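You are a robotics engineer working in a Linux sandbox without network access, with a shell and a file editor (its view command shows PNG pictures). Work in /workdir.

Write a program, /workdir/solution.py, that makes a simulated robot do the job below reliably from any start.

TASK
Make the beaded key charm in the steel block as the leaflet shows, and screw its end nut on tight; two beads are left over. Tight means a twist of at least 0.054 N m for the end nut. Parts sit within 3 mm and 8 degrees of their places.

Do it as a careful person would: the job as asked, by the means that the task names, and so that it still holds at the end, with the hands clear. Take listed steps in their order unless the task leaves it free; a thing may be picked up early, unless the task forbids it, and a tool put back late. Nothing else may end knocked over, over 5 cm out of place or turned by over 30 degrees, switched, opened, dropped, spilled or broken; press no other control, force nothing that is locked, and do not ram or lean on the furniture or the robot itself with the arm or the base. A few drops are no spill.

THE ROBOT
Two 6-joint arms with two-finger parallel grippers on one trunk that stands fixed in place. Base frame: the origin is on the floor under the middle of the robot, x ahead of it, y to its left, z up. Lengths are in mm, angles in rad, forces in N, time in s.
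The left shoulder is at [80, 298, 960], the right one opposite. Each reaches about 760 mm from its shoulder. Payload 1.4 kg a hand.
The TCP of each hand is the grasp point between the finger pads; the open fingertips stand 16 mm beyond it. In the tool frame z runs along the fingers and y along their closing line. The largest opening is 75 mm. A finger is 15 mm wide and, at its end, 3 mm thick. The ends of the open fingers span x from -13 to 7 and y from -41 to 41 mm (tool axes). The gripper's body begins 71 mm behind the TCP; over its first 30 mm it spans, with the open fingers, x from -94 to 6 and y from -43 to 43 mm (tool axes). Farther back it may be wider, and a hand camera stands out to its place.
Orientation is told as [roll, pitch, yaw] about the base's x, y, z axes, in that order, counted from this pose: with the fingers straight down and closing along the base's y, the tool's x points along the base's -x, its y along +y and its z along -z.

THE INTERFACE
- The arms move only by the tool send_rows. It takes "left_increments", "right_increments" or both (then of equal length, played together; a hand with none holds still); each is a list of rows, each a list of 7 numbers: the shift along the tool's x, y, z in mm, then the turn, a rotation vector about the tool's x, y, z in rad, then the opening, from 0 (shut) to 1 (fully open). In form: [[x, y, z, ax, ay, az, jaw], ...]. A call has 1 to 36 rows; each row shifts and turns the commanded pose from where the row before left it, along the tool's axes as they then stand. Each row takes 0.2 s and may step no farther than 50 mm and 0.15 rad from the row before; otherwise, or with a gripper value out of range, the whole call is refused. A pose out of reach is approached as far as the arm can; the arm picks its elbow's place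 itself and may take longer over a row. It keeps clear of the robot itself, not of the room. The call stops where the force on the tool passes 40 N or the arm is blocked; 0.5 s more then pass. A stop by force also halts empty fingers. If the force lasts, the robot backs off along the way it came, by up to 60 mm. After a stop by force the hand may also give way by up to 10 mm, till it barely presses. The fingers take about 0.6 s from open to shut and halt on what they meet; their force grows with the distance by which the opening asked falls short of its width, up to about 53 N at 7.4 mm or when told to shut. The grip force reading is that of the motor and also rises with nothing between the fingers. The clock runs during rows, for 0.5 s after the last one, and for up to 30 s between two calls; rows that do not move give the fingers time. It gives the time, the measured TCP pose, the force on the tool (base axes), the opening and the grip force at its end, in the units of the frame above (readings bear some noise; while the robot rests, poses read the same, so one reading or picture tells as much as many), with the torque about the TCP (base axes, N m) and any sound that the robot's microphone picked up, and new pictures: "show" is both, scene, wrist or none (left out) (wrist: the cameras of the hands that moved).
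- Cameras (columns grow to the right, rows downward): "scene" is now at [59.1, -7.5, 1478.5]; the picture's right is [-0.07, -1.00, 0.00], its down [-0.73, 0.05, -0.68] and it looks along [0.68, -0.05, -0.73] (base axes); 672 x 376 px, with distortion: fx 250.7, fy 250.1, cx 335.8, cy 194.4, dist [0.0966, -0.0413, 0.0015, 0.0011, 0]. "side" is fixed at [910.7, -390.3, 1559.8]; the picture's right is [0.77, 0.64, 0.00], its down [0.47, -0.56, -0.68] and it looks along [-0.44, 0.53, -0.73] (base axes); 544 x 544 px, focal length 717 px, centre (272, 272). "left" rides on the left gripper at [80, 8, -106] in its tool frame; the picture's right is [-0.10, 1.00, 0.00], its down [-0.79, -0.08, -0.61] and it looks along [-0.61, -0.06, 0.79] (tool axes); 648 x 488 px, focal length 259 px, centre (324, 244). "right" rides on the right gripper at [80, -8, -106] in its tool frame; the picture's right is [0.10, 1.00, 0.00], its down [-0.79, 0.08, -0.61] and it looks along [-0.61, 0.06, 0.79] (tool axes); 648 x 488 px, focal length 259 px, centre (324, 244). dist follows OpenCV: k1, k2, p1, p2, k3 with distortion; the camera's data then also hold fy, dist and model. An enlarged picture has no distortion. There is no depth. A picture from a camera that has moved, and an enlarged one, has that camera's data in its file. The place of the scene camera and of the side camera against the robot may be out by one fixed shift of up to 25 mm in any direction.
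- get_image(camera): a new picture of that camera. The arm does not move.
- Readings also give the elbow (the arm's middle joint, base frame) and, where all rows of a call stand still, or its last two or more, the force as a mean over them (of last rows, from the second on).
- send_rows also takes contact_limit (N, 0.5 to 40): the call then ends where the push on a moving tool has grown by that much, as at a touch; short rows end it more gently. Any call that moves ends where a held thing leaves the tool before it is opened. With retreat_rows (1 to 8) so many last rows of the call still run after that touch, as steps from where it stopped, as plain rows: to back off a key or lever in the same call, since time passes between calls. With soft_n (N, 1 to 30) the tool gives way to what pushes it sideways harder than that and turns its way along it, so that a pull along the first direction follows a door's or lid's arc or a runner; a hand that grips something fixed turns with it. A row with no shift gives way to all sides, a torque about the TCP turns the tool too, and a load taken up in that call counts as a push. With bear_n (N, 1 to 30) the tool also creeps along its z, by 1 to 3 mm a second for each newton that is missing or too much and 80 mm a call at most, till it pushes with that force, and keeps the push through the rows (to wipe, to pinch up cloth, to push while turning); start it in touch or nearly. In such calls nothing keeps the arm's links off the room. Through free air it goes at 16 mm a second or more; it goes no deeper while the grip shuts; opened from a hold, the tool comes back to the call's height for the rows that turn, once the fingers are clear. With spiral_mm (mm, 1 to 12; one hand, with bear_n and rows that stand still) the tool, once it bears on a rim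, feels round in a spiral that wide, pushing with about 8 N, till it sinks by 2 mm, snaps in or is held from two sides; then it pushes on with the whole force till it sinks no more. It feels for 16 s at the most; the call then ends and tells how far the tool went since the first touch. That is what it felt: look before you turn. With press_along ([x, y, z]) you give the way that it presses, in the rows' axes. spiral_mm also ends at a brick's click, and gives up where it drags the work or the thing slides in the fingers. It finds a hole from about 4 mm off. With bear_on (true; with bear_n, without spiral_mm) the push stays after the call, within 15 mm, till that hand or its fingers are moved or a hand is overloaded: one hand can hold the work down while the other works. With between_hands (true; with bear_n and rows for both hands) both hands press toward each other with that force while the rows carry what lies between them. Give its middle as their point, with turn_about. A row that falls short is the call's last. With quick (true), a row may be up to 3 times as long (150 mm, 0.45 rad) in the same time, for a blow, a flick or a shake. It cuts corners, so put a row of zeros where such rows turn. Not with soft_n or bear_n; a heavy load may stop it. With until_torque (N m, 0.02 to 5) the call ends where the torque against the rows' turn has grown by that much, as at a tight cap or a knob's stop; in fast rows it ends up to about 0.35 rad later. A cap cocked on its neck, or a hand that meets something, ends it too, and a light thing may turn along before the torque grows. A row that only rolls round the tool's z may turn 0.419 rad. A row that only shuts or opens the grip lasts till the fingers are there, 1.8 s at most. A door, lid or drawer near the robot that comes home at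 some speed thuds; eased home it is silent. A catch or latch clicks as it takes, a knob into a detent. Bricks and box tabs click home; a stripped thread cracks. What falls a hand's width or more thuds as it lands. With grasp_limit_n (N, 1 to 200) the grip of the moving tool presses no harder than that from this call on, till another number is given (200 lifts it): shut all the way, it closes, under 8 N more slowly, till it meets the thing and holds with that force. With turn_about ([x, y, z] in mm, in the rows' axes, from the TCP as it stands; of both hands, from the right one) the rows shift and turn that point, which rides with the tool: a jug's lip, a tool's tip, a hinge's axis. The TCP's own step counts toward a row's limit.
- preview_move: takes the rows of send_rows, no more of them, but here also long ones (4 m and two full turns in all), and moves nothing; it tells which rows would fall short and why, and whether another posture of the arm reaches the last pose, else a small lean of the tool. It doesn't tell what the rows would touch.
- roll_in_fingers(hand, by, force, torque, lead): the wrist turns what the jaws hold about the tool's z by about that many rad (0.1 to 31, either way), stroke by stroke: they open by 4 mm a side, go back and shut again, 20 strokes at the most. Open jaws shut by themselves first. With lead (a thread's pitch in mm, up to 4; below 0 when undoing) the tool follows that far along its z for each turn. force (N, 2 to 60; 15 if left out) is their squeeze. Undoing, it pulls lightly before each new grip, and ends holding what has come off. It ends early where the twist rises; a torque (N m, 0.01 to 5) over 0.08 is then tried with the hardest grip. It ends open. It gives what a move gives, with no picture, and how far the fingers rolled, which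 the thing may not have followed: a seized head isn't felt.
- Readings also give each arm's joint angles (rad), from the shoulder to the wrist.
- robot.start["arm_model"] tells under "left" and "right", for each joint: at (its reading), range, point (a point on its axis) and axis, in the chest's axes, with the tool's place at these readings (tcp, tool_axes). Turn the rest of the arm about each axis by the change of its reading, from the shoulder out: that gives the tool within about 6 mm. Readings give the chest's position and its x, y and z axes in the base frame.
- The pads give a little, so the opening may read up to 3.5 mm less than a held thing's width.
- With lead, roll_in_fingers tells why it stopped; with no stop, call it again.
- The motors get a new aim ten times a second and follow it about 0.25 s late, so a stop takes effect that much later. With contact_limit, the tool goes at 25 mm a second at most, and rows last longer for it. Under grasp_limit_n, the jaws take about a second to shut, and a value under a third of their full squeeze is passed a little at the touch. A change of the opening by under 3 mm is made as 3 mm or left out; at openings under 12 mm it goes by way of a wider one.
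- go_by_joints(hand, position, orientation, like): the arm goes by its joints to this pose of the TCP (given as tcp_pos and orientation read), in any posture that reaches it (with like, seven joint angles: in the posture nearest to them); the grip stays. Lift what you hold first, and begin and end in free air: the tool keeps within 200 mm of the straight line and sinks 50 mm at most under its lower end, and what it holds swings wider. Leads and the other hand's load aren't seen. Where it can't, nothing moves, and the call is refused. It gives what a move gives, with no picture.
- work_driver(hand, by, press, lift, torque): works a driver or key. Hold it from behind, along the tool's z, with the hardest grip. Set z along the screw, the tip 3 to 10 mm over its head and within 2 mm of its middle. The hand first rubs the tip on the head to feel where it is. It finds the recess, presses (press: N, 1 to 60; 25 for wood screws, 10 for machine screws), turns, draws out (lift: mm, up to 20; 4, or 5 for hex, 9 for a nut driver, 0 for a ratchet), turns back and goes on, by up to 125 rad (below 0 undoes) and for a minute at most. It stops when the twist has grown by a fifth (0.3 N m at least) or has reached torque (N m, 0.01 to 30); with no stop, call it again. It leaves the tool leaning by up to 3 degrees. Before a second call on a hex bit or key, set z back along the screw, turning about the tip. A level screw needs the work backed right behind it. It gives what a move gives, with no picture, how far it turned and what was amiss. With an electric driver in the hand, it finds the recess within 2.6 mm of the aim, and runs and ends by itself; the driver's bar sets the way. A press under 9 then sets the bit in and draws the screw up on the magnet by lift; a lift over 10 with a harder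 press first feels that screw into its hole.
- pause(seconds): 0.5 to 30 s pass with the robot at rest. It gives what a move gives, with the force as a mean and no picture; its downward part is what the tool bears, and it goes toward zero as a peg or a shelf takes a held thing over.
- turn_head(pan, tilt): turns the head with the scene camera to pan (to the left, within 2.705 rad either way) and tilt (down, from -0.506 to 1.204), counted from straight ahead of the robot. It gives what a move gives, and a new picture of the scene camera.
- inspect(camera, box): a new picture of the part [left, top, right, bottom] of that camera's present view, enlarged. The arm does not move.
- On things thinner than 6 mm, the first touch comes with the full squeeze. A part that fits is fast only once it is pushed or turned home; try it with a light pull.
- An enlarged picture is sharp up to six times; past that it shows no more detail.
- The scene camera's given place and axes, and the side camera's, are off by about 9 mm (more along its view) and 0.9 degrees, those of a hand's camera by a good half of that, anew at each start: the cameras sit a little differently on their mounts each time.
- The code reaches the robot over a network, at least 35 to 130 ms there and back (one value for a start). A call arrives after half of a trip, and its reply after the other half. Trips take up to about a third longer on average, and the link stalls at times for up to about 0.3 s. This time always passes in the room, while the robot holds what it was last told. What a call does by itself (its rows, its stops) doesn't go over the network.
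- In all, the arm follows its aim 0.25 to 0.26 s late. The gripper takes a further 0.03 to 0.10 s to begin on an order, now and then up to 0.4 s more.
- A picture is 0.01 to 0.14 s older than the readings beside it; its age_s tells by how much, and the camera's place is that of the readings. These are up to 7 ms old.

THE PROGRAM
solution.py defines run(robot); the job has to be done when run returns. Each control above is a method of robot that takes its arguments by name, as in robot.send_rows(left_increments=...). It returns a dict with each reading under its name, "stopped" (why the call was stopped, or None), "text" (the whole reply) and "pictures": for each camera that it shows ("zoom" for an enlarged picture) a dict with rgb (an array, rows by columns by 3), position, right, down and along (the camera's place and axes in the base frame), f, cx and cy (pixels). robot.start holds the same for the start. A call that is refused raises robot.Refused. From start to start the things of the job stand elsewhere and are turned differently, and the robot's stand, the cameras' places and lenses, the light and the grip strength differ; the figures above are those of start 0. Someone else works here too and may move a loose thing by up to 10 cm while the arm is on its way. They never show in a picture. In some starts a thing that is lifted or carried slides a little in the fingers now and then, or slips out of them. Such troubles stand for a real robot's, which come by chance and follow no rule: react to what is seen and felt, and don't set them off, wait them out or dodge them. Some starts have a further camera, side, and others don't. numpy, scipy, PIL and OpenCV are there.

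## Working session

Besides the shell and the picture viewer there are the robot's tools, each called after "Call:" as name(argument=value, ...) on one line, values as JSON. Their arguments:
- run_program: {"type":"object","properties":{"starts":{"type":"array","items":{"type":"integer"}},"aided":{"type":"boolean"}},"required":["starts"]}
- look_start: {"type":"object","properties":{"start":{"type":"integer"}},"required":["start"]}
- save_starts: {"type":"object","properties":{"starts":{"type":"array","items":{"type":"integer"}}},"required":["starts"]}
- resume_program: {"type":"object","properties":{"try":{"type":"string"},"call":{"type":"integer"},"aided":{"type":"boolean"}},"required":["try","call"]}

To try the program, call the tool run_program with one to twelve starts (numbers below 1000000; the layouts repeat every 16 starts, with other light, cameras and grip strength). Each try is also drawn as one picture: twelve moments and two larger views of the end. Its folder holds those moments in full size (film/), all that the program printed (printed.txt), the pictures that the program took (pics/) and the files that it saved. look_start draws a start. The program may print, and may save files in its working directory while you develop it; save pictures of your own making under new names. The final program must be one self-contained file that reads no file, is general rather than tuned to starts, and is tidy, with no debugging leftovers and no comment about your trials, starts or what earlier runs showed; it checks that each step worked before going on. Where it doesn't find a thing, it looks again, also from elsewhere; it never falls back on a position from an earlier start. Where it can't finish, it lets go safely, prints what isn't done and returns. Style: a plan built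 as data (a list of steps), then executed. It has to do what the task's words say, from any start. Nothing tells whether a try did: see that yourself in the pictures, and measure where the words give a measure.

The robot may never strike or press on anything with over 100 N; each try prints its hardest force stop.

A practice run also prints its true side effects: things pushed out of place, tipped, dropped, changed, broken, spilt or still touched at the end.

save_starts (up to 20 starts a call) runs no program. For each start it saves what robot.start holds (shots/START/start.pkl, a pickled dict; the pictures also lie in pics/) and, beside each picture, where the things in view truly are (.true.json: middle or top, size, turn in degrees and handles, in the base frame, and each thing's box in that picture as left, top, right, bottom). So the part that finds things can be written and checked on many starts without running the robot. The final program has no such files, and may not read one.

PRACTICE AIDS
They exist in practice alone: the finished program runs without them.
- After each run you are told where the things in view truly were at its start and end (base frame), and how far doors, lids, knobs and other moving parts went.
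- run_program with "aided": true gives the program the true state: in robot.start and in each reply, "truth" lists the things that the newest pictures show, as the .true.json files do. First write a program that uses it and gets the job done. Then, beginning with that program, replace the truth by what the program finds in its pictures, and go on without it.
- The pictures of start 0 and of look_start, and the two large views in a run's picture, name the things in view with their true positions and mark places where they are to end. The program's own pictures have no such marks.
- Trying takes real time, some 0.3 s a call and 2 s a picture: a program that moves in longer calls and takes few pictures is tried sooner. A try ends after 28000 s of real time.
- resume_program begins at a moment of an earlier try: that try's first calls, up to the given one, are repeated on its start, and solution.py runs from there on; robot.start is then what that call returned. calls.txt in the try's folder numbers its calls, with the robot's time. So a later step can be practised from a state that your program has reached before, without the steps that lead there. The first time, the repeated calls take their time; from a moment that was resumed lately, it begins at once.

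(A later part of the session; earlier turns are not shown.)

```bash
cd /workdir; cat src/60_room.py src/70_arm.py
```

```text
# ---------------------------------------------------------------------------------- what is where

# Across a finger, from its tip back: z, least x, greatest x, thickness (tool axes).
FINGER = np.array([(16, -5.7, 6.1, 2.5), (10, -11, 6.5, 3), (3, -17, 7, 4), (-5, -24, 7.5, 5), (-15, -34, 8, 6.5),
                   (-28, -49, 9.5, 12), (-42, -72, 11, 18), (-56, -95, 12, 26), (-70, -95, 12, 30)], float)
# The rest of the hand as balls: x, y, z, radius.
HAND = np.array([(x, y, -88, 20) for x in (-80, -55, -30, -5) for y in (-40, 0, 40)]
                + [(-44, 0, z, 34) for z in (-120, -150, -180)] + [(x, 0, -122, 16) for x in (5, 30, 55)]
                + [(86, y, -117, 19) for y in (-8, 8)], float)
LINK_RADIUS = 42.0
TRUNK = [[0, 0, 0, 190, 400, 0, 885], [0, 0, 0, 0, 0, 70, 2000]]


def finger_points(rows, opening, side, step):
    return np.array([(x, side * (opening / 2 + y), z) for z, low, high, thickness in rows
                     for x in np.linspace(low, high, int((high - low) / step(z)) + 2) for y in (0, thickness)])


def finger_solids(opening, side):
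    return [finger_points(rows, opening, side, lambda z: 100) for rows in (FINGER[:5], FINGER[4:])]


@lru_cache
def hand_balls(opening):
    fingers = np.concatenate([finger_points(FINGER, opening, side, lambda z: 7 + (16 - z) / 4) for side in (1, -1)])
    return np.concatenate([np.c_[fingers, np.clip(1.5 - fingers[:, 2] / 15, 1.5, 4.5)], HAND])


def gaps(points, prisms):
    """How far points are from prisms that stand on the floor: x, y, heading, half length and width, rounding, top."""
    x, y, angle, length, width, rounding, top = np.asarray(prisms, np.float32).T
    points = points.astype(np.float32)[..., None, :]
    dx, dy = points[..., 0] - x, points[..., 1] - y
    a, b = np.abs(dx * np.cos(angle) + dy * np.sin(angle)) - length, np.abs(dy * np.cos(angle) - dx * np.sin(angle)) - width
    beside = np.hypot(np.maximum(a, 0), np.maximum(b, 0)) + np.minimum(np.maximum(a, b), 0) - rounding
    above = points[..., 2] - top
    return (np.hypot(np.maximum(beside, 0), np.maximum(above, 0)) + np.minimum(np.maximum(beside, above), 0)).min(-1)


def box(pose, length, width, height):
    return [*pose.p[:2], heading(pose.R[:, 0]), length / 2, width / 2, 0, TABLE + height]


def post(place, radius, top):
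    return [*place[:2], 0, 0, 0, radius, top]


@dataclass(eq=False)
class Part:
    """A part on the table, or in a hand (then its pose is in the tool's axes). Of a studied one, the hole is known."""
    kind: Kind
    pose: Pose
    studied: bool = False
    taken_at: Pose = None
    mishaps: int = 0

    def prisms(self):
        if self.kind is BAR:
            return [post(p, 9 if z < 10 else 4, p[2] + 4) for z in range(-12, 114, 10) for p in [self.pose.at(z * UP)]]
        points = self.pose.place(self.kind.points)
        return [post(self.pose.p, norm((points - self.pose.p)[:, :2]).max(), points[:, 2].max())]

    @property
    def standing(self):
        return self.kind is BAR and self.pose.z[2] > 0.9

    @property
    def middle(self):
        return self.pose.at(45 * UP * (self.kind is BAR))

    def balls(self):
        if self.kind is BAR:
            return np.array([(*self.pose.at(z * UP), 9 if z < 10 else 3) for z in range(-8, 114, 12)])
        return np.array([(*self.pose.p, norm(self.kind.points).max())])


@dataclass
class Room:
    """The things as they were last seen. stack lists what is in the block, from the bar up."""
    landmarks: list = field(default_factory=list)
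    leaflet: Pose = None
    stand: Pose = None
    parts: list = field(default_factory=list)
    strays: list = field(default_factory=list)
    stack: list = field(default_factory=list)

    @property
    def block(self):
        return self.landmarks[0][1]

    @property
    def seat(self):
        """The bar's pose when it is in the slot."""
        return self.block.moved(BLOCK_SIZE[2] * UP)

    @property
    def beads(self):
        return self.stack[1:len(BEADS) + 1]

    @property
    def filled(self):
        """How high the beads reach over the seat."""
        return COLLAR + sum(kind.height for kind in self.beads)

    def update_landmarks(self, found):
        """Takes over the poses of those landmarks that have been moved."""
        for k, (shape, known) in enumerate(self.landmarks):
            seen = min((pose for other, pose in found if other is shape), key=lambda pose: norm(pose.p - known.p))
            if norm(seen.p - known.p) > 5 or abs(dot(seen.R[:, 0], known.R[:, 1])) > 0.05:
                seen = slid(seen, [0, 0, np.pi * (dot(seen.R[:, 0], known.R[:, 0]) < 0)])
                if self.stand is not None and norm(self.stand.p - known.p) < 70:
                    self.stand = seen @ known.inverse() @ self.stand
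                self.landmarks[k] = shape, seen

    def place_of(self, kind):
        """The pose that the next part will have."""
        height = ROD + NUT_ENDS + THREAD_TURNS * PITCH if kind is NUT else self.filled + kind.height / 2
        return self.seat.moved(UP * height * (kind is not BAR))

    def ground(self, margin=0.0):
        """The table and the boards, these made wider by a margin."""
        size = np.add(BOARD_SIZE, [2 * margin, 2 * margin, 0])
        return [[0, 0, 0, 3000, 3000, 0, TABLE]] + [box(pose, *size) for _, pose in self.landmarks[1:]]

    def level(self, points):
        """The height of the table, board or block under points."""
        flat = points * [1, 1, 0]
        on_board, on_block = (gaps(flat, prisms) for prisms in (self.ground()[1:], [box(self.block, *BLOCK_SIZE)]))
        return TABLE + np.maximum(BOARD_SIZE[2] * (on_board < -1.5), BLOCK_SIZE[2] * (on_block < -4))

    def on_ground(self, view, uv, lift):
        """Where the lines of sight through these pixels pass so high over the table, a board or the block."""
        places = view.on_level(uv, TABLE + lift)
        for height in (TABLE + BOARD_SIZE[2], TABLE + BLOCK_SIZE[2]):
            higher = view.on_level(uv, height + lift)
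            places = np.where((self.level(higher) >= height)[:, None], higher, places)
        return places

    def resting(self, kind, pose):
        """The pose lowered or raised until the part just lies on the ground."""
        points = pose.place(kind.points)
        return pose.moved((self.level(points) - points[..., 2]).max(-1)[..., None] * UP)

    def grounded(self, kind, seen, doubt):
        """Where on the last line of sight a part lies, by its size (good to doubt mm), the other views and the ground."""
        R = seen.poses.R[0]
        for even in (np.sign(R[2, 2]) * UP, unit(R[:, 2] * [1, 1, 0])) * (kind is not BAR):
            if dot(R[:, 2], even) > np.cos(rad(11)):
                R = swing(R[:, 2], even) @ R
        places = Pose(seen.poses.p[-1] + np.arange(-30, 30, 0.25)[:, None] * seen.sights[-1], R)
        off = places.p[:, None] - seen.poses.p
        along = dot(off, seen.sights)
        misfit = ((along / doubt) ** 2 + dot(off, off) - along ** 2).sum(1)
        height = (places.p - self.resting(kind, places).p)[:, 2]
        return places[(misfit + np.minimum((height / 1.2) ** 2, 9)).argmin()]

    def grey(self, views):
        """The colour of the bare table in these views."""
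        x, y = grid(np.arange(-150, 111, 10), np.arange(-400, 401, 10))
        points = self.block.p + np.stack([x, y, 0 * x], 1)
        points = points[gaps(points, self.ground()[1:]) > 12]
        return np.median(np.concatenate([sample(view.rgb, view.project(points))[view.shows(points)] for view in views]), 0)

    def obstacles(self, without=None):
        """All that stands on the ground, the robot's trunk, and fences to both sides."""
        prisms = TRUNK + [[0, 1080 * s, 0, 2000, 500, 0, 2000] for s in (1, -1)]
        if self.landmarks:
            prisms.append(box(self.block, *BLOCK_SIZE))
        if not self.parts:
            prisms += [box(pose, *BOARD_SIZE[:2], 150) for _, pose in self.landmarks[1:] if not self.stack]
        if self.leaflet is not None:
            prisms += [box(self.leaflet @ Pose([back + 90, 0, 0]), 180, 430, height)
                       for back, height in ((-3, 30), (5, 90), (22, 160), (42, 290))]
        if self.stand is not None:
            prisms.append(box(self.stand, 32, 16, 18))
        if self.stack:
            prisms += [post(self.seat.p, 2.5, self.seat.p[2] + ROD)]
            heights = self.seat.p[2] + COLLAR + np.cumsum([0] + [kind.height for kind in self.stack[1:]])
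            prisms += [post(self.seat.p, max(kind.width / 2, 8), top) for kind, top in zip(self.stack, heights)]
        prisms += [post(place, 12, TABLE + 26) for place in self.strays]
        return prisms + [prism for part in self.parts if part is not without for prism in part.prisms()]

    def rod_top(self):
        """The upper end of the rod with the beads that are near it; its origin is the rod's tip."""
        solids, low = [], COLLAR - ROD
        for kind in self.beads:
            if low > -45:
                solids += [solid + (low + kind.height / 2) * UP for solid in kind.shape.solids]
            low += kind.height
        return Shape(solids + [rod(max(low, -40), 0)] * (NUT not in self.stack))

    def backdrop(self):
        """The solids that a search of the table has to leave out."""
        solids = [self.seat.place(rectangle(18, 6, 0))]
        if self.leaflet is not None:
            solids.append(self.leaflet.place(np.array([(0, 210, 0), (0, -210, 0), (90, 210, 290), (90, -210, 290)], float)))
        if self.stack:
            solids += [self.seat.place(lathe([(14, 0), (14, self.filled)])), self.seat.place(rod(0))]
        return solids


# ---------------------------------------------------------------------------------- moving an arm

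MOST_ROWS = 36
ROW_SHIFT, ROW_TURN = 38.0, 0.13
JOINT_LAG = np.array([2.0, 5.8, 3.3, 4.0, 4.4, 3.3]) / 1000


def read_pose(reply, side):
    roll, pitch, yaw = reply[side + '_orientation']
    return Pose(reply[side + '_tcp_pos'], about(2, yaw) @ about(1, pitch) @ about(0, roll) @ DOWNWARD)


def zoom_box(lens, uv, least):
    """The box of a camera's picture, of the same shape as the whole, that takes in these pixels."""
    size = np.array(lens['rgb'].shape[1::-1], float)
    share = np.clip(((uv.max(0) - uv.min(0)) / size).max(), least / size[0], 1)
    corner = np.clip((uv.max(0) + uv.min(0) - share * size) / 2, 0, (1 - share) * size)
    return [int(v) for v in np.r_[corner, corner + share * size]]


def around(point, radius):
    return point + radius * np.r_[EYE, -EYE]


class Arm:
    """One arm with its hand and camera. Poses are true ones, unless they are called read or sent."""

    def __init__(self, robot, side, room):
        self.robot, self.side, self.room = robot, side, room
        self.other = self.held = None
        self.failures = []
        picture = robot.start['pictures'][side]
        self.lens = picture
        self.calibration = Calibration(side, read_pose(robot.start, side).inverse() @ camera_pose(picture))
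        self.grey = None
        self.jaw = robot.start[side + '_opening']
        self.note(robot.start)
        self.anchor()

    def note(self, reply):
        self.read = read_pose(reply, self.side)
        self.q = joints_for(self.side, self.read)
        self.opening, self.squeeze = reply[self.side + '_opening'], reply[self.side + '_finger_force']
        self.moment = np.array(reply[self.side + '_moment'])

    def anchor(self):
        """Takes the arm to be commanded to where it is."""
        self.sent, self.target = self.read, self.tool

    @property
    def tool(self):
        return self.calibration.tool(self.q)

    @property
    def camera(self):
        return self.calibration.camera(self.q)

    @property
    def load(self):
        return self.tool @ self.held.pose

    def grips(self, kind):
        return self.squeeze > 2.5 and self.opening > 0.25 * kind.thinnest

    def check_grip(self):
        """Fingers that have lost their squeeze close on the part again if it is still between them."""
        if self.held and not self.grips(self.held.kind):
            self.note(self.robot.pause(seconds=1.5))
            if not self.grips(self.held.kind):
                name, self.held = self.held.kind.name, None
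                raise Trouble(f'the {name} has slipped from the fingers')

    def command(self, path, pace=1.0, still=1, **options):
        """Runs through a list of joint angles, leading each joint by as much as friction holds it back."""
        rows = []
        for before, q in zip([self.q, *path], path):
            start, end = self.sent, tool_at(self.side, q + JOINT_LAG * np.clip((q - before) / 0.003, -1, 1))
            count = int(max(norm(end.p - start.p) / ROW_SHIFT, norm(turn_of(start.R.T @ end.R)) / ROW_TURN) / pace) + 1
            for k in range(1, count + 1):
                pose = start.toward(end, k / count)
                step, self.sent = self.sent.inverse() @ pose, pose
                rows.append([*step.p, *turn_of(step.R)])
            self.target = self.calibration.tool(q)
        rows = [[*map(float, row), float(np.clip(self.jaw / FULL_OPENING, 0, 1))] for row in rows + [[0] * 6] * still]
        for first in range(0, len(rows), MOST_ROWS):
            try:
                reply = self.robot.send_rows(**{self.side + '_increments': rows[first:first + MOST_ROWS]}, **options)
            except self.robot.Refused:
                self.anchor()
                raise
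            self.note(reply)
            if reply['stopped']:
                self.anchor()
            self.check_grip()
            if reply['stopped']:
                if 'until_torque' in options:
                    return reply
                raise Trouble(f'the {self.side} arm was stopped: {reply["stopped"]}')
        return reply

    def reach(self, pose):
        """The joint angles for a pose that the arm is to go to."""
        q = self.calibration.joints(pose)
        if joint_room(q, -1.28) < -0.02:
            raise Trouble(f'the {self.side} arm cannot reach there')
        return q

    def move(self, *poses, **options):
        """Moves straight from pose to pose."""
        path = [self.reach(pose) for pose in poses]
        if self.distance_to_other(np.array(path), self.opening, self.held).min() < 12:
            self.other.park()
        return self.command(path, **options)

    def shift(self, by, **options):
        """Moves straight by so much, or as far that way as the arm can."""
        poses = self.target.moved(np.linspace(1, 0.1, 10)[:, None] * by)
        self.move(poses[(joint_room(self.calibration.joints(poses), -1.25) > 0).argmax()], **options)

    def steer(self, way=np.zeros(3)):
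        """Makes up, in the coming commands, for a share of the tool's present lag, except along the way."""
        lag = self.target.p - self.tool.p
        self.sent = Pose(self.sent.p - 0.3 * (lag - way * dot(lag, way)),
                         turn(0.3 * turn_of(self.tool.R @ self.target.R.T)) @ self.sent.R)

    def settle(self, goal, within):
        """Moves straight to a pose in free air, and again if the tool comes to rest too far from it."""
        for _ in range(4):
            self.move(goal, still=0)
            self.steer()
            if norm(goal.p - self.tool.p) < within and norm(turn_of(goal.R @ self.tool.R.T)) < 0.015:
                break

    def creep(self, goal, way, step, guided=0.0, press=6.5):
        """Goes along the way to the goal in short steps, steered by the readings but for the last guided mm.

        Gives the distance that is left, if something holds the tool back by press mm.
        """
        for _ in range(40):
            left, lag = dot(goal.p - self.tool.p, way), dot(self.target.p - self.tool.p, way)
            if left < 0.8 or lag > press:
                break
            self.move(goal.moved(way * (lag - left + min(step, left))), still=0)
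            if dot(goal.p - self.tool.p, way) > guided:
                self.steer(way)
        return left

    def circle(self, radius, twist):
        """Rubs the held part round its place in two circles, turning it to and fro by twist degrees."""
        middle, angles = self.target, np.linspace(0, 4 * np.pi, 17)
        turned = middle.turned(about(2, rad(twist) * np.sin(1.5 * angles)), self.load.p)
        self.move(*turned.moved(radius * about(2, angles)[..., 0]), middle)

    def open(self, opening):
        self.held, self.jaw = None, min(opening, FULL_OPENING)
        self.command([], still=2)

    def release(self):
        """Opens the fingers and draws them back."""
        self.open(self.opening + 16)
        self.shift(10 * UP - 45 * self.target.z)

    def close(self, force):
        self.jaw = 0.0
        self.command([], still=2, grasp_limit_n=force)

    # ------------------------------------------------------------------ keeping clear

    def balls(self, q, opening, held=None):
        """The forearm, the hand and what it holds as balls, at these joint angles: centres and radii."""
        local = hand_balls(round(opening))
        local = local if held is None else np.concatenate([local, held.balls()])
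        (_, elbow, wrist, flange), _ = arm_chain(self.side, q + self.calibration.offsets)
        links = np.stack([elbow + share * (wrist - elbow) for share in (0, 0.25, 0.5, 0.75, 1)] + [flange], -2)
        return (np.concatenate([self.calibration.tool(q).place(local[:, :3]), links], -2),
                np.r_[local[:, 3], np.full(6, LINK_RADIUS)])

    def clearance(self, q, prisms, opening, held=None):
        centres, radii = self.balls(q, opening, held)
        return (gaps(centres, prisms) - radii).min(-1)

    def distance_to_other(self, q, opening, held=None):
        centres, radii = self.balls(q, opening, held)
        theirs, their_radii = self.other.balls(self.other.q, self.other.opening, self.other.held)
        apart = cdist(centres.reshape(-1, 3), theirs) - their_radii
        return (apart.min(1).reshape(centres.shape[:-1]) - radii).min(-1)

    def back_off(self):
        """Frees a hand that is close to something: what it holds is lifted, clear of the rod; empty fingers draw back."""
        room = self.room
        if self.clearance(self.q, room.ground() + room.obstacles(), self.opening, self.held) < 12:
            if self.held:
                below_tip = room.seat.at(ROD * UP) - self.load.p
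                self.shift(UP * max(25, 25 + below_tip[2] * bool(room.stack and norm(below_tip[:2]) < 15)), pace=0.4)
            else:
                self.release()

    def leg(self, start, end):
        """Joint angles from start to end, about a row apart."""
        a, b = tool_at(self.side, start), tool_at(self.side, end)
        size = max(np.abs(end - start).max() / 0.11, norm(b.p - a.p) / 30, norm(turn_of(a.R.T @ b.R)) / 0.11)
        return start + np.linspace(0, 1, int(size) + 2)[1:, None] * (end - start)

    def route(self, end):
        """A path of joint angles to end that keeps clear of everything: straight, or by way of raised poses."""
        prisms, opening = self.room.ground() + self.room.obstacles(), max(self.opening, self.jaw)

        def room_at(q):
            return np.minimum(self.clearance(q, prisms, opening, self.held), self.distance_to_other(q, opening, self.held) - 12)

        def detours(q):
            tool = self.calibration.tool(q)
            up, back = grid((35, 70, 120, 180), (0, 60, 130))
            outward = unit((tool.p - arm_base(self.side)) * [1, 1, 0])
            raised = self.calibration.joints(tool.moved(up[:, None] * UP - back[:, None] * outward))
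            return [q] + list(raised[joint_room(raised) > 0.03])

        ends = [(tool_at(self.side, q).p, room_at(q)) for q in (self.q, end)]
        if ends[1][1] < 0:
            return None

        @lru_cache(None)
        def clear(start, stop):
            path = self.leg(np.array(start), np.array(stop))
            path = np.concatenate([path, (path + np.r_[[start], path[:-1]]) / 2])
            tips = tool_at(self.side, path).p
            needed = np.minimum(16, np.min([room - 1.5 + 0.15 * np.maximum(norm(tips - p) - 35, 0) for p, room in ends], 0))
            return bool((room_at(path) >= needed).all())

        ready = self.calibration.joints(Pose([290, 300 * SIDES[self.side], 1010], hand(0.0, 0.4)))
        routes = [[self.q, a, *via, b, end] for a in detours(self.q) for b in detours(end) for via in ([], [ready])]
        for stops in sorted(routes, key=lambda stops: np.abs(np.diff(stops, axis=0)).max(1).sum()):
            legs = [(a, b) for a, b in zip(stops, stops[1:]) if a is not b]
            if all(clear(tuple(a), tuple(b)) for a, b in legs):
                return np.concatenate([self.leg(a, b) for a, b in legs])
        return None

    def travel(self, goal, jaw=None, **options):
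        """Takes the tool to a pose through free air; the other arm makes way if it has to."""
        end = self.reach(goal)
        self.jaw = self.jaw if jaw is None else jaw
        path = self.route(end)
        if path is None and not self.other.held and not self.other.parked:
            self.other.park()
            path = self.route(end)
        if path is None:
            raise Trouble(f'the {self.side} arm finds no free way')
        reply = self.command(path, **options)
        self.steer()
        return reply

    @property
    def parking(self):
        """Out of the head camera's way; a hand that holds something stays over the table."""
        x, z = (self.room.block.p[0] - 110, 880) if self.held else (235, 1000)
        return Pose([x, 440 * SIDES[self.side], z], DOWNWARD)

    @property
    def parked(self):
        return norm(self.tool.p - self.parking.p) < 40

    def park(self):
        if not self.parked:
            path = self.route(self.calibration.joints(self.parking))
            if path is None:
                raise Trouble(f'the {self.side} arm finds no free way back')
            self.command(path)

    # ------------------------------------------------------------------ looking

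    def faces(self, point):
        """Whether a point is near, and in the part of the picture beyond the fingertips."""
        u, v, depth = self.camera.local(point)
        return 0 < depth < 330 and abs(u / depth) < 0.7 and -0.8 < v / depth < -0.15

    def sees_colour(self, kind, seen):
        """Whether the last view, one of this hand, shows the colour of that kind of part."""
        colour = colour_at(seen.views[-1], seen.poses.p[-1], self.grey)
        return kind is BAR or colour_misfit(kind, colour) < min(3, *(colour_misfit(k, colour) for k in CHARM + LEFT_OVER)) + 2

    def photo(self, points):
        """An enlarged picture of these points, without the hand's own fingers."""
        uv = View.of(self.lens, self.camera).project(points)
        picture = self.robot.inspect(camera=self.side, box=zoom_box(self.lens, uv, 108))['pictures']['zoom']
        fingers = [self.tool.place(solid) for side in (1, -1) for solid in finger_solids(self.opening, side)]
        return View.of(picture, self.camera).without(fingers, 0.5)


class Head:
    """The head and its camera; error is how that camera truly sits against its given pose."""

    def __init__(self, robot):
        self.robot, self.error = robot, np.zeros(6)
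        self.lens = self.aimed = None

    def aim(self, pan, tilt):
        if self.aimed != (pan, tilt):
            self.aimed, self.lens = (pan, tilt), self.robot.turn_head(pan=pan, tilt=tilt)['pictures']['scene']

    @property
    def given(self):
        return camera_pose(self.lens)

    def photo(self, point, width):
        """An enlarged picture round a point; width is that of the view over its distance."""
        lens, pose = self.lens, self.given.nudged(self.error)
        flat = pose.local(point)[:2] / pose.local(point)[2]
        flat = flat * np.polyval([lens['dist'][1], lens['dist'][0], 1], dot(flat, flat))
        part = zoom_box(lens, lens['f'] * flat[None] + [lens['cx'], lens['cy']], width * lens['f'])
        return View.of(self.robot.inspect(camera='scene', box=part)['pictures']['zoom'], pose)
```

```bash
cd /workdir; cat src/80_plan.py
```

```text
# ---------------------------------------------------------------------------------- choosing grips and poses

# Where between the fingers the middle of a part lies best (tool axes), and by how much the tool may stay higher.
HOLD = np.array([0, 0, 10.0])
RAISES = np.array([0, 1.5, 3, 4.5, 5.5, 6.5])
FLIP = Pose(np.zeros(3), about(0, np.pi))
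HOVER = 11.0
RELAY_COST = 3.5
FIRST_TURN = rad(70)


def reach_cost(arm, tool):
    """What speaks against a pose of the tool: joints near their limits, and poses nearby where something went wrong."""
    room = joint_room(arm.calibration.joints(tool))
    again = sum(np.exp(-(norm(tool.p - failed.p) / 90) ** 2 - ((tool.R - failed.R) ** 2).sum((-1, -2)) / 0.3) for failed in arm.failures)
    return np.where(room > 0.07, excess(-room, -0.3, 0.17) + np.minimum(again, 1), np.inf)


def excess(value, free, scale):
    return (np.maximum(value - free, 0) / scale) ** 2


def lean_of(tool):
    return np.degrees(np.arctan2(-tool.R[..., 2, 0], -tool.R[..., 2, 2]))


def low_end(kind):
    """How far under its origin a part ends."""
    return -kind.points[:, 2].min()


def hold_cost(point):
    """What speaks against holding a thing by this point, which is in the tool's axes: being near the pad's edge."""
    x, z = point[..., 0], point[..., 2]
    margin = np.minimum(np.minimum(17 - z, 7.3 - x), 0.75 * (x + 7.5) + 0.66 * (17 - z))
    return np.where(margin > 1.5, excess(-margin, -7, 4.2), np.inf)


def closing_lines(part):
    """The ways to close on a part: tool axes, the point between the fingers, the width there and a cost."""
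    kind, pose = part.kind, part.pose
    level = swing(UP, unit(pose.z + [1e-6, 0, 0])) @ about(2, heading(pose.z))
    across = level @ hand(*grid(rad(np.arange(0, 360, 10)), rad(np.arange(-180, 180, 7.5))))
    if kind is BAR:
        return [(across, pose.at(z * UP), kind.width, cost) for z, cost in ((48, 0), (90, 2))]
    flip, spin = grid(rad([90, -90]), rad(np.arange(0, 360, 15)))
    return [(across, pose.p, 2 * norm(kind.points[:, :2]).max(), 0), (level @ about(2, spin) @ about(0, flip), pose.p, kind.height, 1)]


def grips(arm, part, ground, obstacles):
    """All ways in which an arm can take a part: the tool's poses, the openings and what speaks against each."""
    found = []
    for axes, centre, width, cost in closing_lines(part):
        axes = axes[(axes[:, 2, 2] < -0.6) & (np.abs(axes[:, 2, 1]) < 0.45)]
        axes = axes[np.isfinite(reach_cost(arm, Pose(centre - rotate(axes, HOLD), axes)))]
        tools = Pose(centre - rotate(axes[:, None], HOLD) + RAISES[:, None] * UP, axes[:, None])
        cost = (cost + hold_cost(tools.inverse().at(centre)) + (axes[:, None, 2, 1] / 0.2) ** 2
                + reach_cost(arm, tools) + reach_cost(arm, tools.moved(60 * UP)))

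        def clear(tools, opening, prisms):
            balls = hand_balls(round(opening))
            return (gaps(tools.place(balls[:, :3]), prisms) - balls[:, 3]).min(-1)

        cost[clear(tools, width, ground) < 0.5] = np.inf
        best = np.arange(len(axes)), cost.argmin(1)
        tools, cost = tools[best][np.isfinite(cost[best])], cost[best][np.isfinite(cost[best])]
        for gap, narrow in ((6.5, 0), (3.5, 1.2)):
            room = np.minimum(*(clear(tools, opening, obstacles) for opening in (width, width + 2 * gap)))
            fits = (room > 0.5) & (clear(tools, width + 2 * gap, ground) > 0.2)
            found.append((tools.p[fits], tools.R[fits], np.full(fits.sum(), width + 2 * gap),
                          (cost + narrow + excess(-room, -6, 4))[fits]))
    places, axes, openings, costs = map(np.concatenate, zip(*found))
    return Pose(places, axes), openings, costs


def deliveries(arm, kind, holds):
    """For parts that lie so in the tool: the tool's poses over the place where they go, and their costs."""
    spins = about(2, rad([0, 180] if kind is BAR else np.arange(0, 360, 10)))
    places = arm.room.seat @ Pose((HOVER + low_end(kind) + ROD * (kind is not BAR)) * UP, spins)
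    if not kind.one_way:
        places = Pose(places.p[0], np.concatenate([places.R, places.R @ FLIP.R]))
    tools = places[None] @ holds.inverse()[:, None]
    cost = np.full(tools.p.shape[:-1], np.inf)
    likely = (np.abs(tools.R[..., 2, 1]) < 0.3) & (lean_of(tools) > -35) & (lean_of(tools) < 105)
    over, under = tools[likely], tools[likely].moved(-30 * UP)
    cost[likely] = (reach_cost(arm, over) + reach_cost(arm, under) + excess(np.abs(lean_of(over) - 40), 10, 20)
                    + 0.8 * ((heading(-over.R[..., 0] + over.z) / rad(40) + 1.6 * SIDES[arm.side]) ** 2)
                    + np.where(under.at(HAND[-1, :3])[:, 2] < TABLE + 40, np.inf, 0))
    if kind is NUT:
        cost[likely] += reach_cost(arm, under.turned(about(2, -FIRST_TURN), arm.room.seat.p))
    return tools, cost


def direct_costs(arm, part, ground, obstacles):
    """The grips on a part, and what each costs with the part taken straight to its place."""
    tools, openings, costs = grips(arm, part, ground, obstacles)
    return tools, openings, costs, costs + deliveries(arm, part.kind, tools.inverse() @ part.pose)[1].min(1, initial=np.inf)


def free_spots(arm):
    """A few places on bare, even ground where the arm can put a part down."""
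    room = arm.room
    x, y = grid(np.arange(-135, 61, 15), np.arange(-330, 331, 15))
    points = room.block.p + np.stack([x, y, 0 * x], 1)
    distance = norm((points - arm_base(arm.side))[:, :2])
    even = np.abs(gaps(points * [1, 1, 0], room.ground()[1:])) > 26
    space = np.minimum(gaps(points, room.obstacles()), 75)
    merit, spots = np.where(even & (space > 35), space - 0.4 * np.abs(distance - 350), -np.inf), []
    while len(spots) < 3 and np.isfinite(merit.max()):
        spots.append(points[merit.argmax()])
        merit[norm(points - spots[-1]) < 65] = -np.inf
    return [np.r_[spot[:2], room.level(spot)] for spot in spots]


@lru_cache(maxsize=2000)
def prospect(arm, kind, spot, yaw, tilt):
    """What it will cost to take a part to its place from a spot, where its axis has this heading and tilt."""
    part = Part(kind, arm.room.resting(kind, Pose(spot, about(2, rad(yaw)) @ about(1, rad(tilt)))))
    floor = [[0, 0, 0, 3000, 3000, 0, spot[2]]]
    return direct_costs(arm, part, floor, [post(spot, 1, 0)])[3].min(initial=12.0)


def set_down(arm, kind, holds):
    """The best way to put a part down that lies in the tool in one of these ways, to take it afresh.

    Gives the cost for each of the holds, and the tool's pose.
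    """
    room, axes = arm.room, hand(*grid(rad(np.arange(0, 360, 15)), rad(np.arange(-30, 46, 15))))
    best, poses = np.full(len(holds), np.inf), [None] * len(holds)
    turned = axes @ holds.R[:, None]
    tilt = degrees_between(turned[..., 2], UP)
    rest = np.round(tilt / 90) * 90
    which, how = np.nonzero((np.abs(tilt - rest) < 17) & ((rest == 90) | (kind is not BAR)))
    tilt, rest, turned = tilt[which, how], rest[which, how], turned[which, how]
    yaw = np.round(np.degrees(heading(turned[..., 2])) / 15) * 15 % (360 if kind.one_way else 180) * (rest == 90)
    balls = hand_balls(round(kind.width + 12))
    for spot in free_spots(arm):
        tools = room.resting(kind, Pose(spot, turned)).moved(UP) @ holds[which].inverse()
        drop = np.maximum(spot[2] + 1 - (tools.place(balls[:, :3])[..., 2] - balls[:, 3]).min(-1), 0)
        tools = tools.moved(drop[:, None] * UP)
        cost = reach_cost(arm, tools) + reach_cost(arm, tools.moved(50 * UP)) + (drop / 3) ** 2 + ((tilt - rest) / 17) ** 2
        for k in np.flatnonzero(cost < 8):
            cost[k] += prospect(arm, kind, tuple(spot), yaw[k], rest[k] if kind.one_way else rest[k] % 180)
            if cost[k] < best[which[k]] and arm.clearance(arm.calibration.joints(tools[k]), room.obstacles(), kind.width + 12) > 6:
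                best[which[k]], poses[which[k]] = cost[k], tools[k]
    return best, poses


@dataclass
class Grip:
    arm: Arm
    part: Part
    tool: Pose
    opening: float
    cost: float

    @property
    def way(self):
        """The direction of approach: as nearly downward as the fingers can slide past the part."""
        closing = self.tool.R[:, 1]
        return unit(closing * closing[2] - UP)

    def before(self, distance):
        return self.tool.moved(-distance * self.way)


def best_grip(arms, parts, like=None):
    """The best grip on one of these parts, with a preference for one like an earlier choice."""
    room, options = arms[0].room, []
    found = [(arm, part, *direct_costs(arm, part, room.ground(2.5), room.obstacles(part))) for arm in arms for part in parts]
    best_direct = min(direct.min(initial=np.inf) for *_, direct in found)
    for arm, part, tools, openings, costs, totals in found:
        if best_direct > RELAY_COST + 1 and len(tools):
            some = np.argsort(costs + 0.3 * np.cos(np.arange(len(costs))))[:120]
            onward = set_down(arm, part.kind, tools[some].inverse() @ part.pose)[0]
            totals[some] = np.minimum(totals[some], costs[some] + RELAY_COST + onward)
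        if like is not None and len(tools):
            totals = totals + np.minimum(2 * norm(turn_of(tools.R @ like.tool.R.T)), 1)
        totals = totals + norm(part.pose.p - arm_base(arm.side)) / 300
        options += [Grip(arm, part, tools[k], openings[k], totals[k]) for k in np.argsort(totals)[:1]]
    grip = min(options, key=lambda grip: grip.cost, default=None)
    if grip is None or not np.isfinite(grip.cost):
        raise Trouble(f'no hand can get hold of the {parts[0].kind.name}')
    return grip


def viewpoint(arm, point, beside, angle, slope, near, distances=(200, 240, 290, 350)):
    """A pose from which the arm's camera has a free view of a point.

    It looks down by about slope degrees, and about angle degrees off the line of sight beside; near are joint angles.
    """
    yaw, lean, distance = grid(rad(np.arange(-150, 151, 10)), rad(np.arange(-15, 76, 7.5)), distances)
    axes = hand(yaw, lean)
    sight = rotate(axes, about(1, rad(-21))[:, 2])
    tools = Pose(point - distance[:, None] * sight - rotate(axes, arm.calibration.eye.p), axes)
    q = arm.calibration.joints(tools)
    cost = (reach_cost(arm, tools) + ((degrees_between(sight, beside) - angle) / 11) ** 2 + ((distance - 200) / 90) ** 2
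            + ((90 - degrees_between(sight, -UP) - slope) / 15) ** 2 + np.nan_to_num(np.abs(q - near).max(1)))
    prisms = arm.room.ground() + arm.room.obstacles()
    order = np.argsort(cost)[:min(np.isfinite(cost).sum(), 400)]
    for k in order:
        line = point - np.arange(45, distance[k], 12)[:, None] * sight[k]
        theirs, radii = arm.other.balls(arm.other.q, arm.other.opening)
        if (arm.clearance(q[k], prisms, arm.jaw) > 22 and gaps(line, prisms).min() > 11
                and (not arm.other.held or arm.distance_to_other(q[k], arm.jaw) > 35 and (cdist(line, theirs) - radii).min() > 13)):
            return tools[k]
    raise Trouble(f'the {arm.side} hand finds no free view')


def stations(arm, count=6):
    """Joint angles of very different poses, high over the table, from which the camera shows the block and a board."""
    sign, block = SIDES[arm.side], arm.room.block.p
    board = max((pose.p for _, pose in arm.room.landmarks[1:]), key=lambda p: sign * p[1])
    x, y, z, yaw, lean, roll = grid(np.arange(240, 481, 40), sign * np.arange(-40, 321, 60), (945, 1010),
                                    rad(np.arange(-120, 121, 20)), rad(np.arange(0, 61, 15)), rad([-15, 0, 15]))
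    tools = Pose(np.stack([x, y, z], 1), hand(yaw, lean, roll))
    q, cameras = arm.calibration.joints(tools), tools @ arm.calibration.eye
    usable = (joint_room(q) > 0.15) & (x < block[0] + 20)
    for point, margin in ((block, 0.17), (board, 0.13)):
        local = cameras.inverse().at(point)
        u, v = (local[:, :2] / local[:, 2:]).T
        usable &= (local[:, 2] > 0) & (np.abs(u) < 1) & (np.abs(v + 0.55) < 0.39 - margin) & (norm(local) < 430)
        usable &= unit(point - cameras.p)[:, 2] < -0.5
    usable[usable] = arm.clearance(q[usable], arm.room.obstacles(), FULL_OPENING) > 25
    q, weight = q[usable], np.array([1.5, 1.5, 1.5, 1, 1, 0.6])
    if len(q) < count:
        raise Trouble(f'the {arm.side} hand cannot be brought to see the block')
    chosen, tour = [q[norm((q - q.mean(0)) * weight).argmax()]], [arm.q]
    while len(chosen) < count:
        chosen.append(q[cdist(q * weight, np.array(chosen) * weight).min(1).argmax()])
    while chosen:
        tour.append(chosen.pop(np.abs(np.array(chosen) - tour[-1]).max(1).argmin()))
    return tour[1:]


def stroke(arm, nut):
    """The tool's pose at the start of the longest clockwise stroke that the arm can make on the nut, and its angle."""
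    step, prisms, options = rad(5), arm.room.ground() + arm.room.obstacles(), []
    for lean in (42, 35, 50, 25):
        axes = hand(np.arange(np.pi, -np.pi, -step), rad(lean))
        tools = Pose(nut - rotate(axes, [0, 0, 10.5]), axes)
        q = arm.calibration.joints(tools)
        usable = (joint_room(q, -0.95) > 0.17) & (joint_room(arm.calibration.joints(tools.moved(-40 * tools.z))) > 0.05)
        usable[usable] = arm.clearance(q[usable], prisms, 40) > 9
        ends = np.flatnonzero(np.diff(np.r_[0, usable, 0])).reshape(-1, 2)
        for first, last in ends:
            spare = max(last - first - 25, 0)
            options.append((tools[first + spare // 2], (last - first - 1 - spare) * step, abs(lean - 42) / 60))
    if not options:
        return None, 0.0
    return max(options, key=lambda option: option[1] - option[2])[:2]
```

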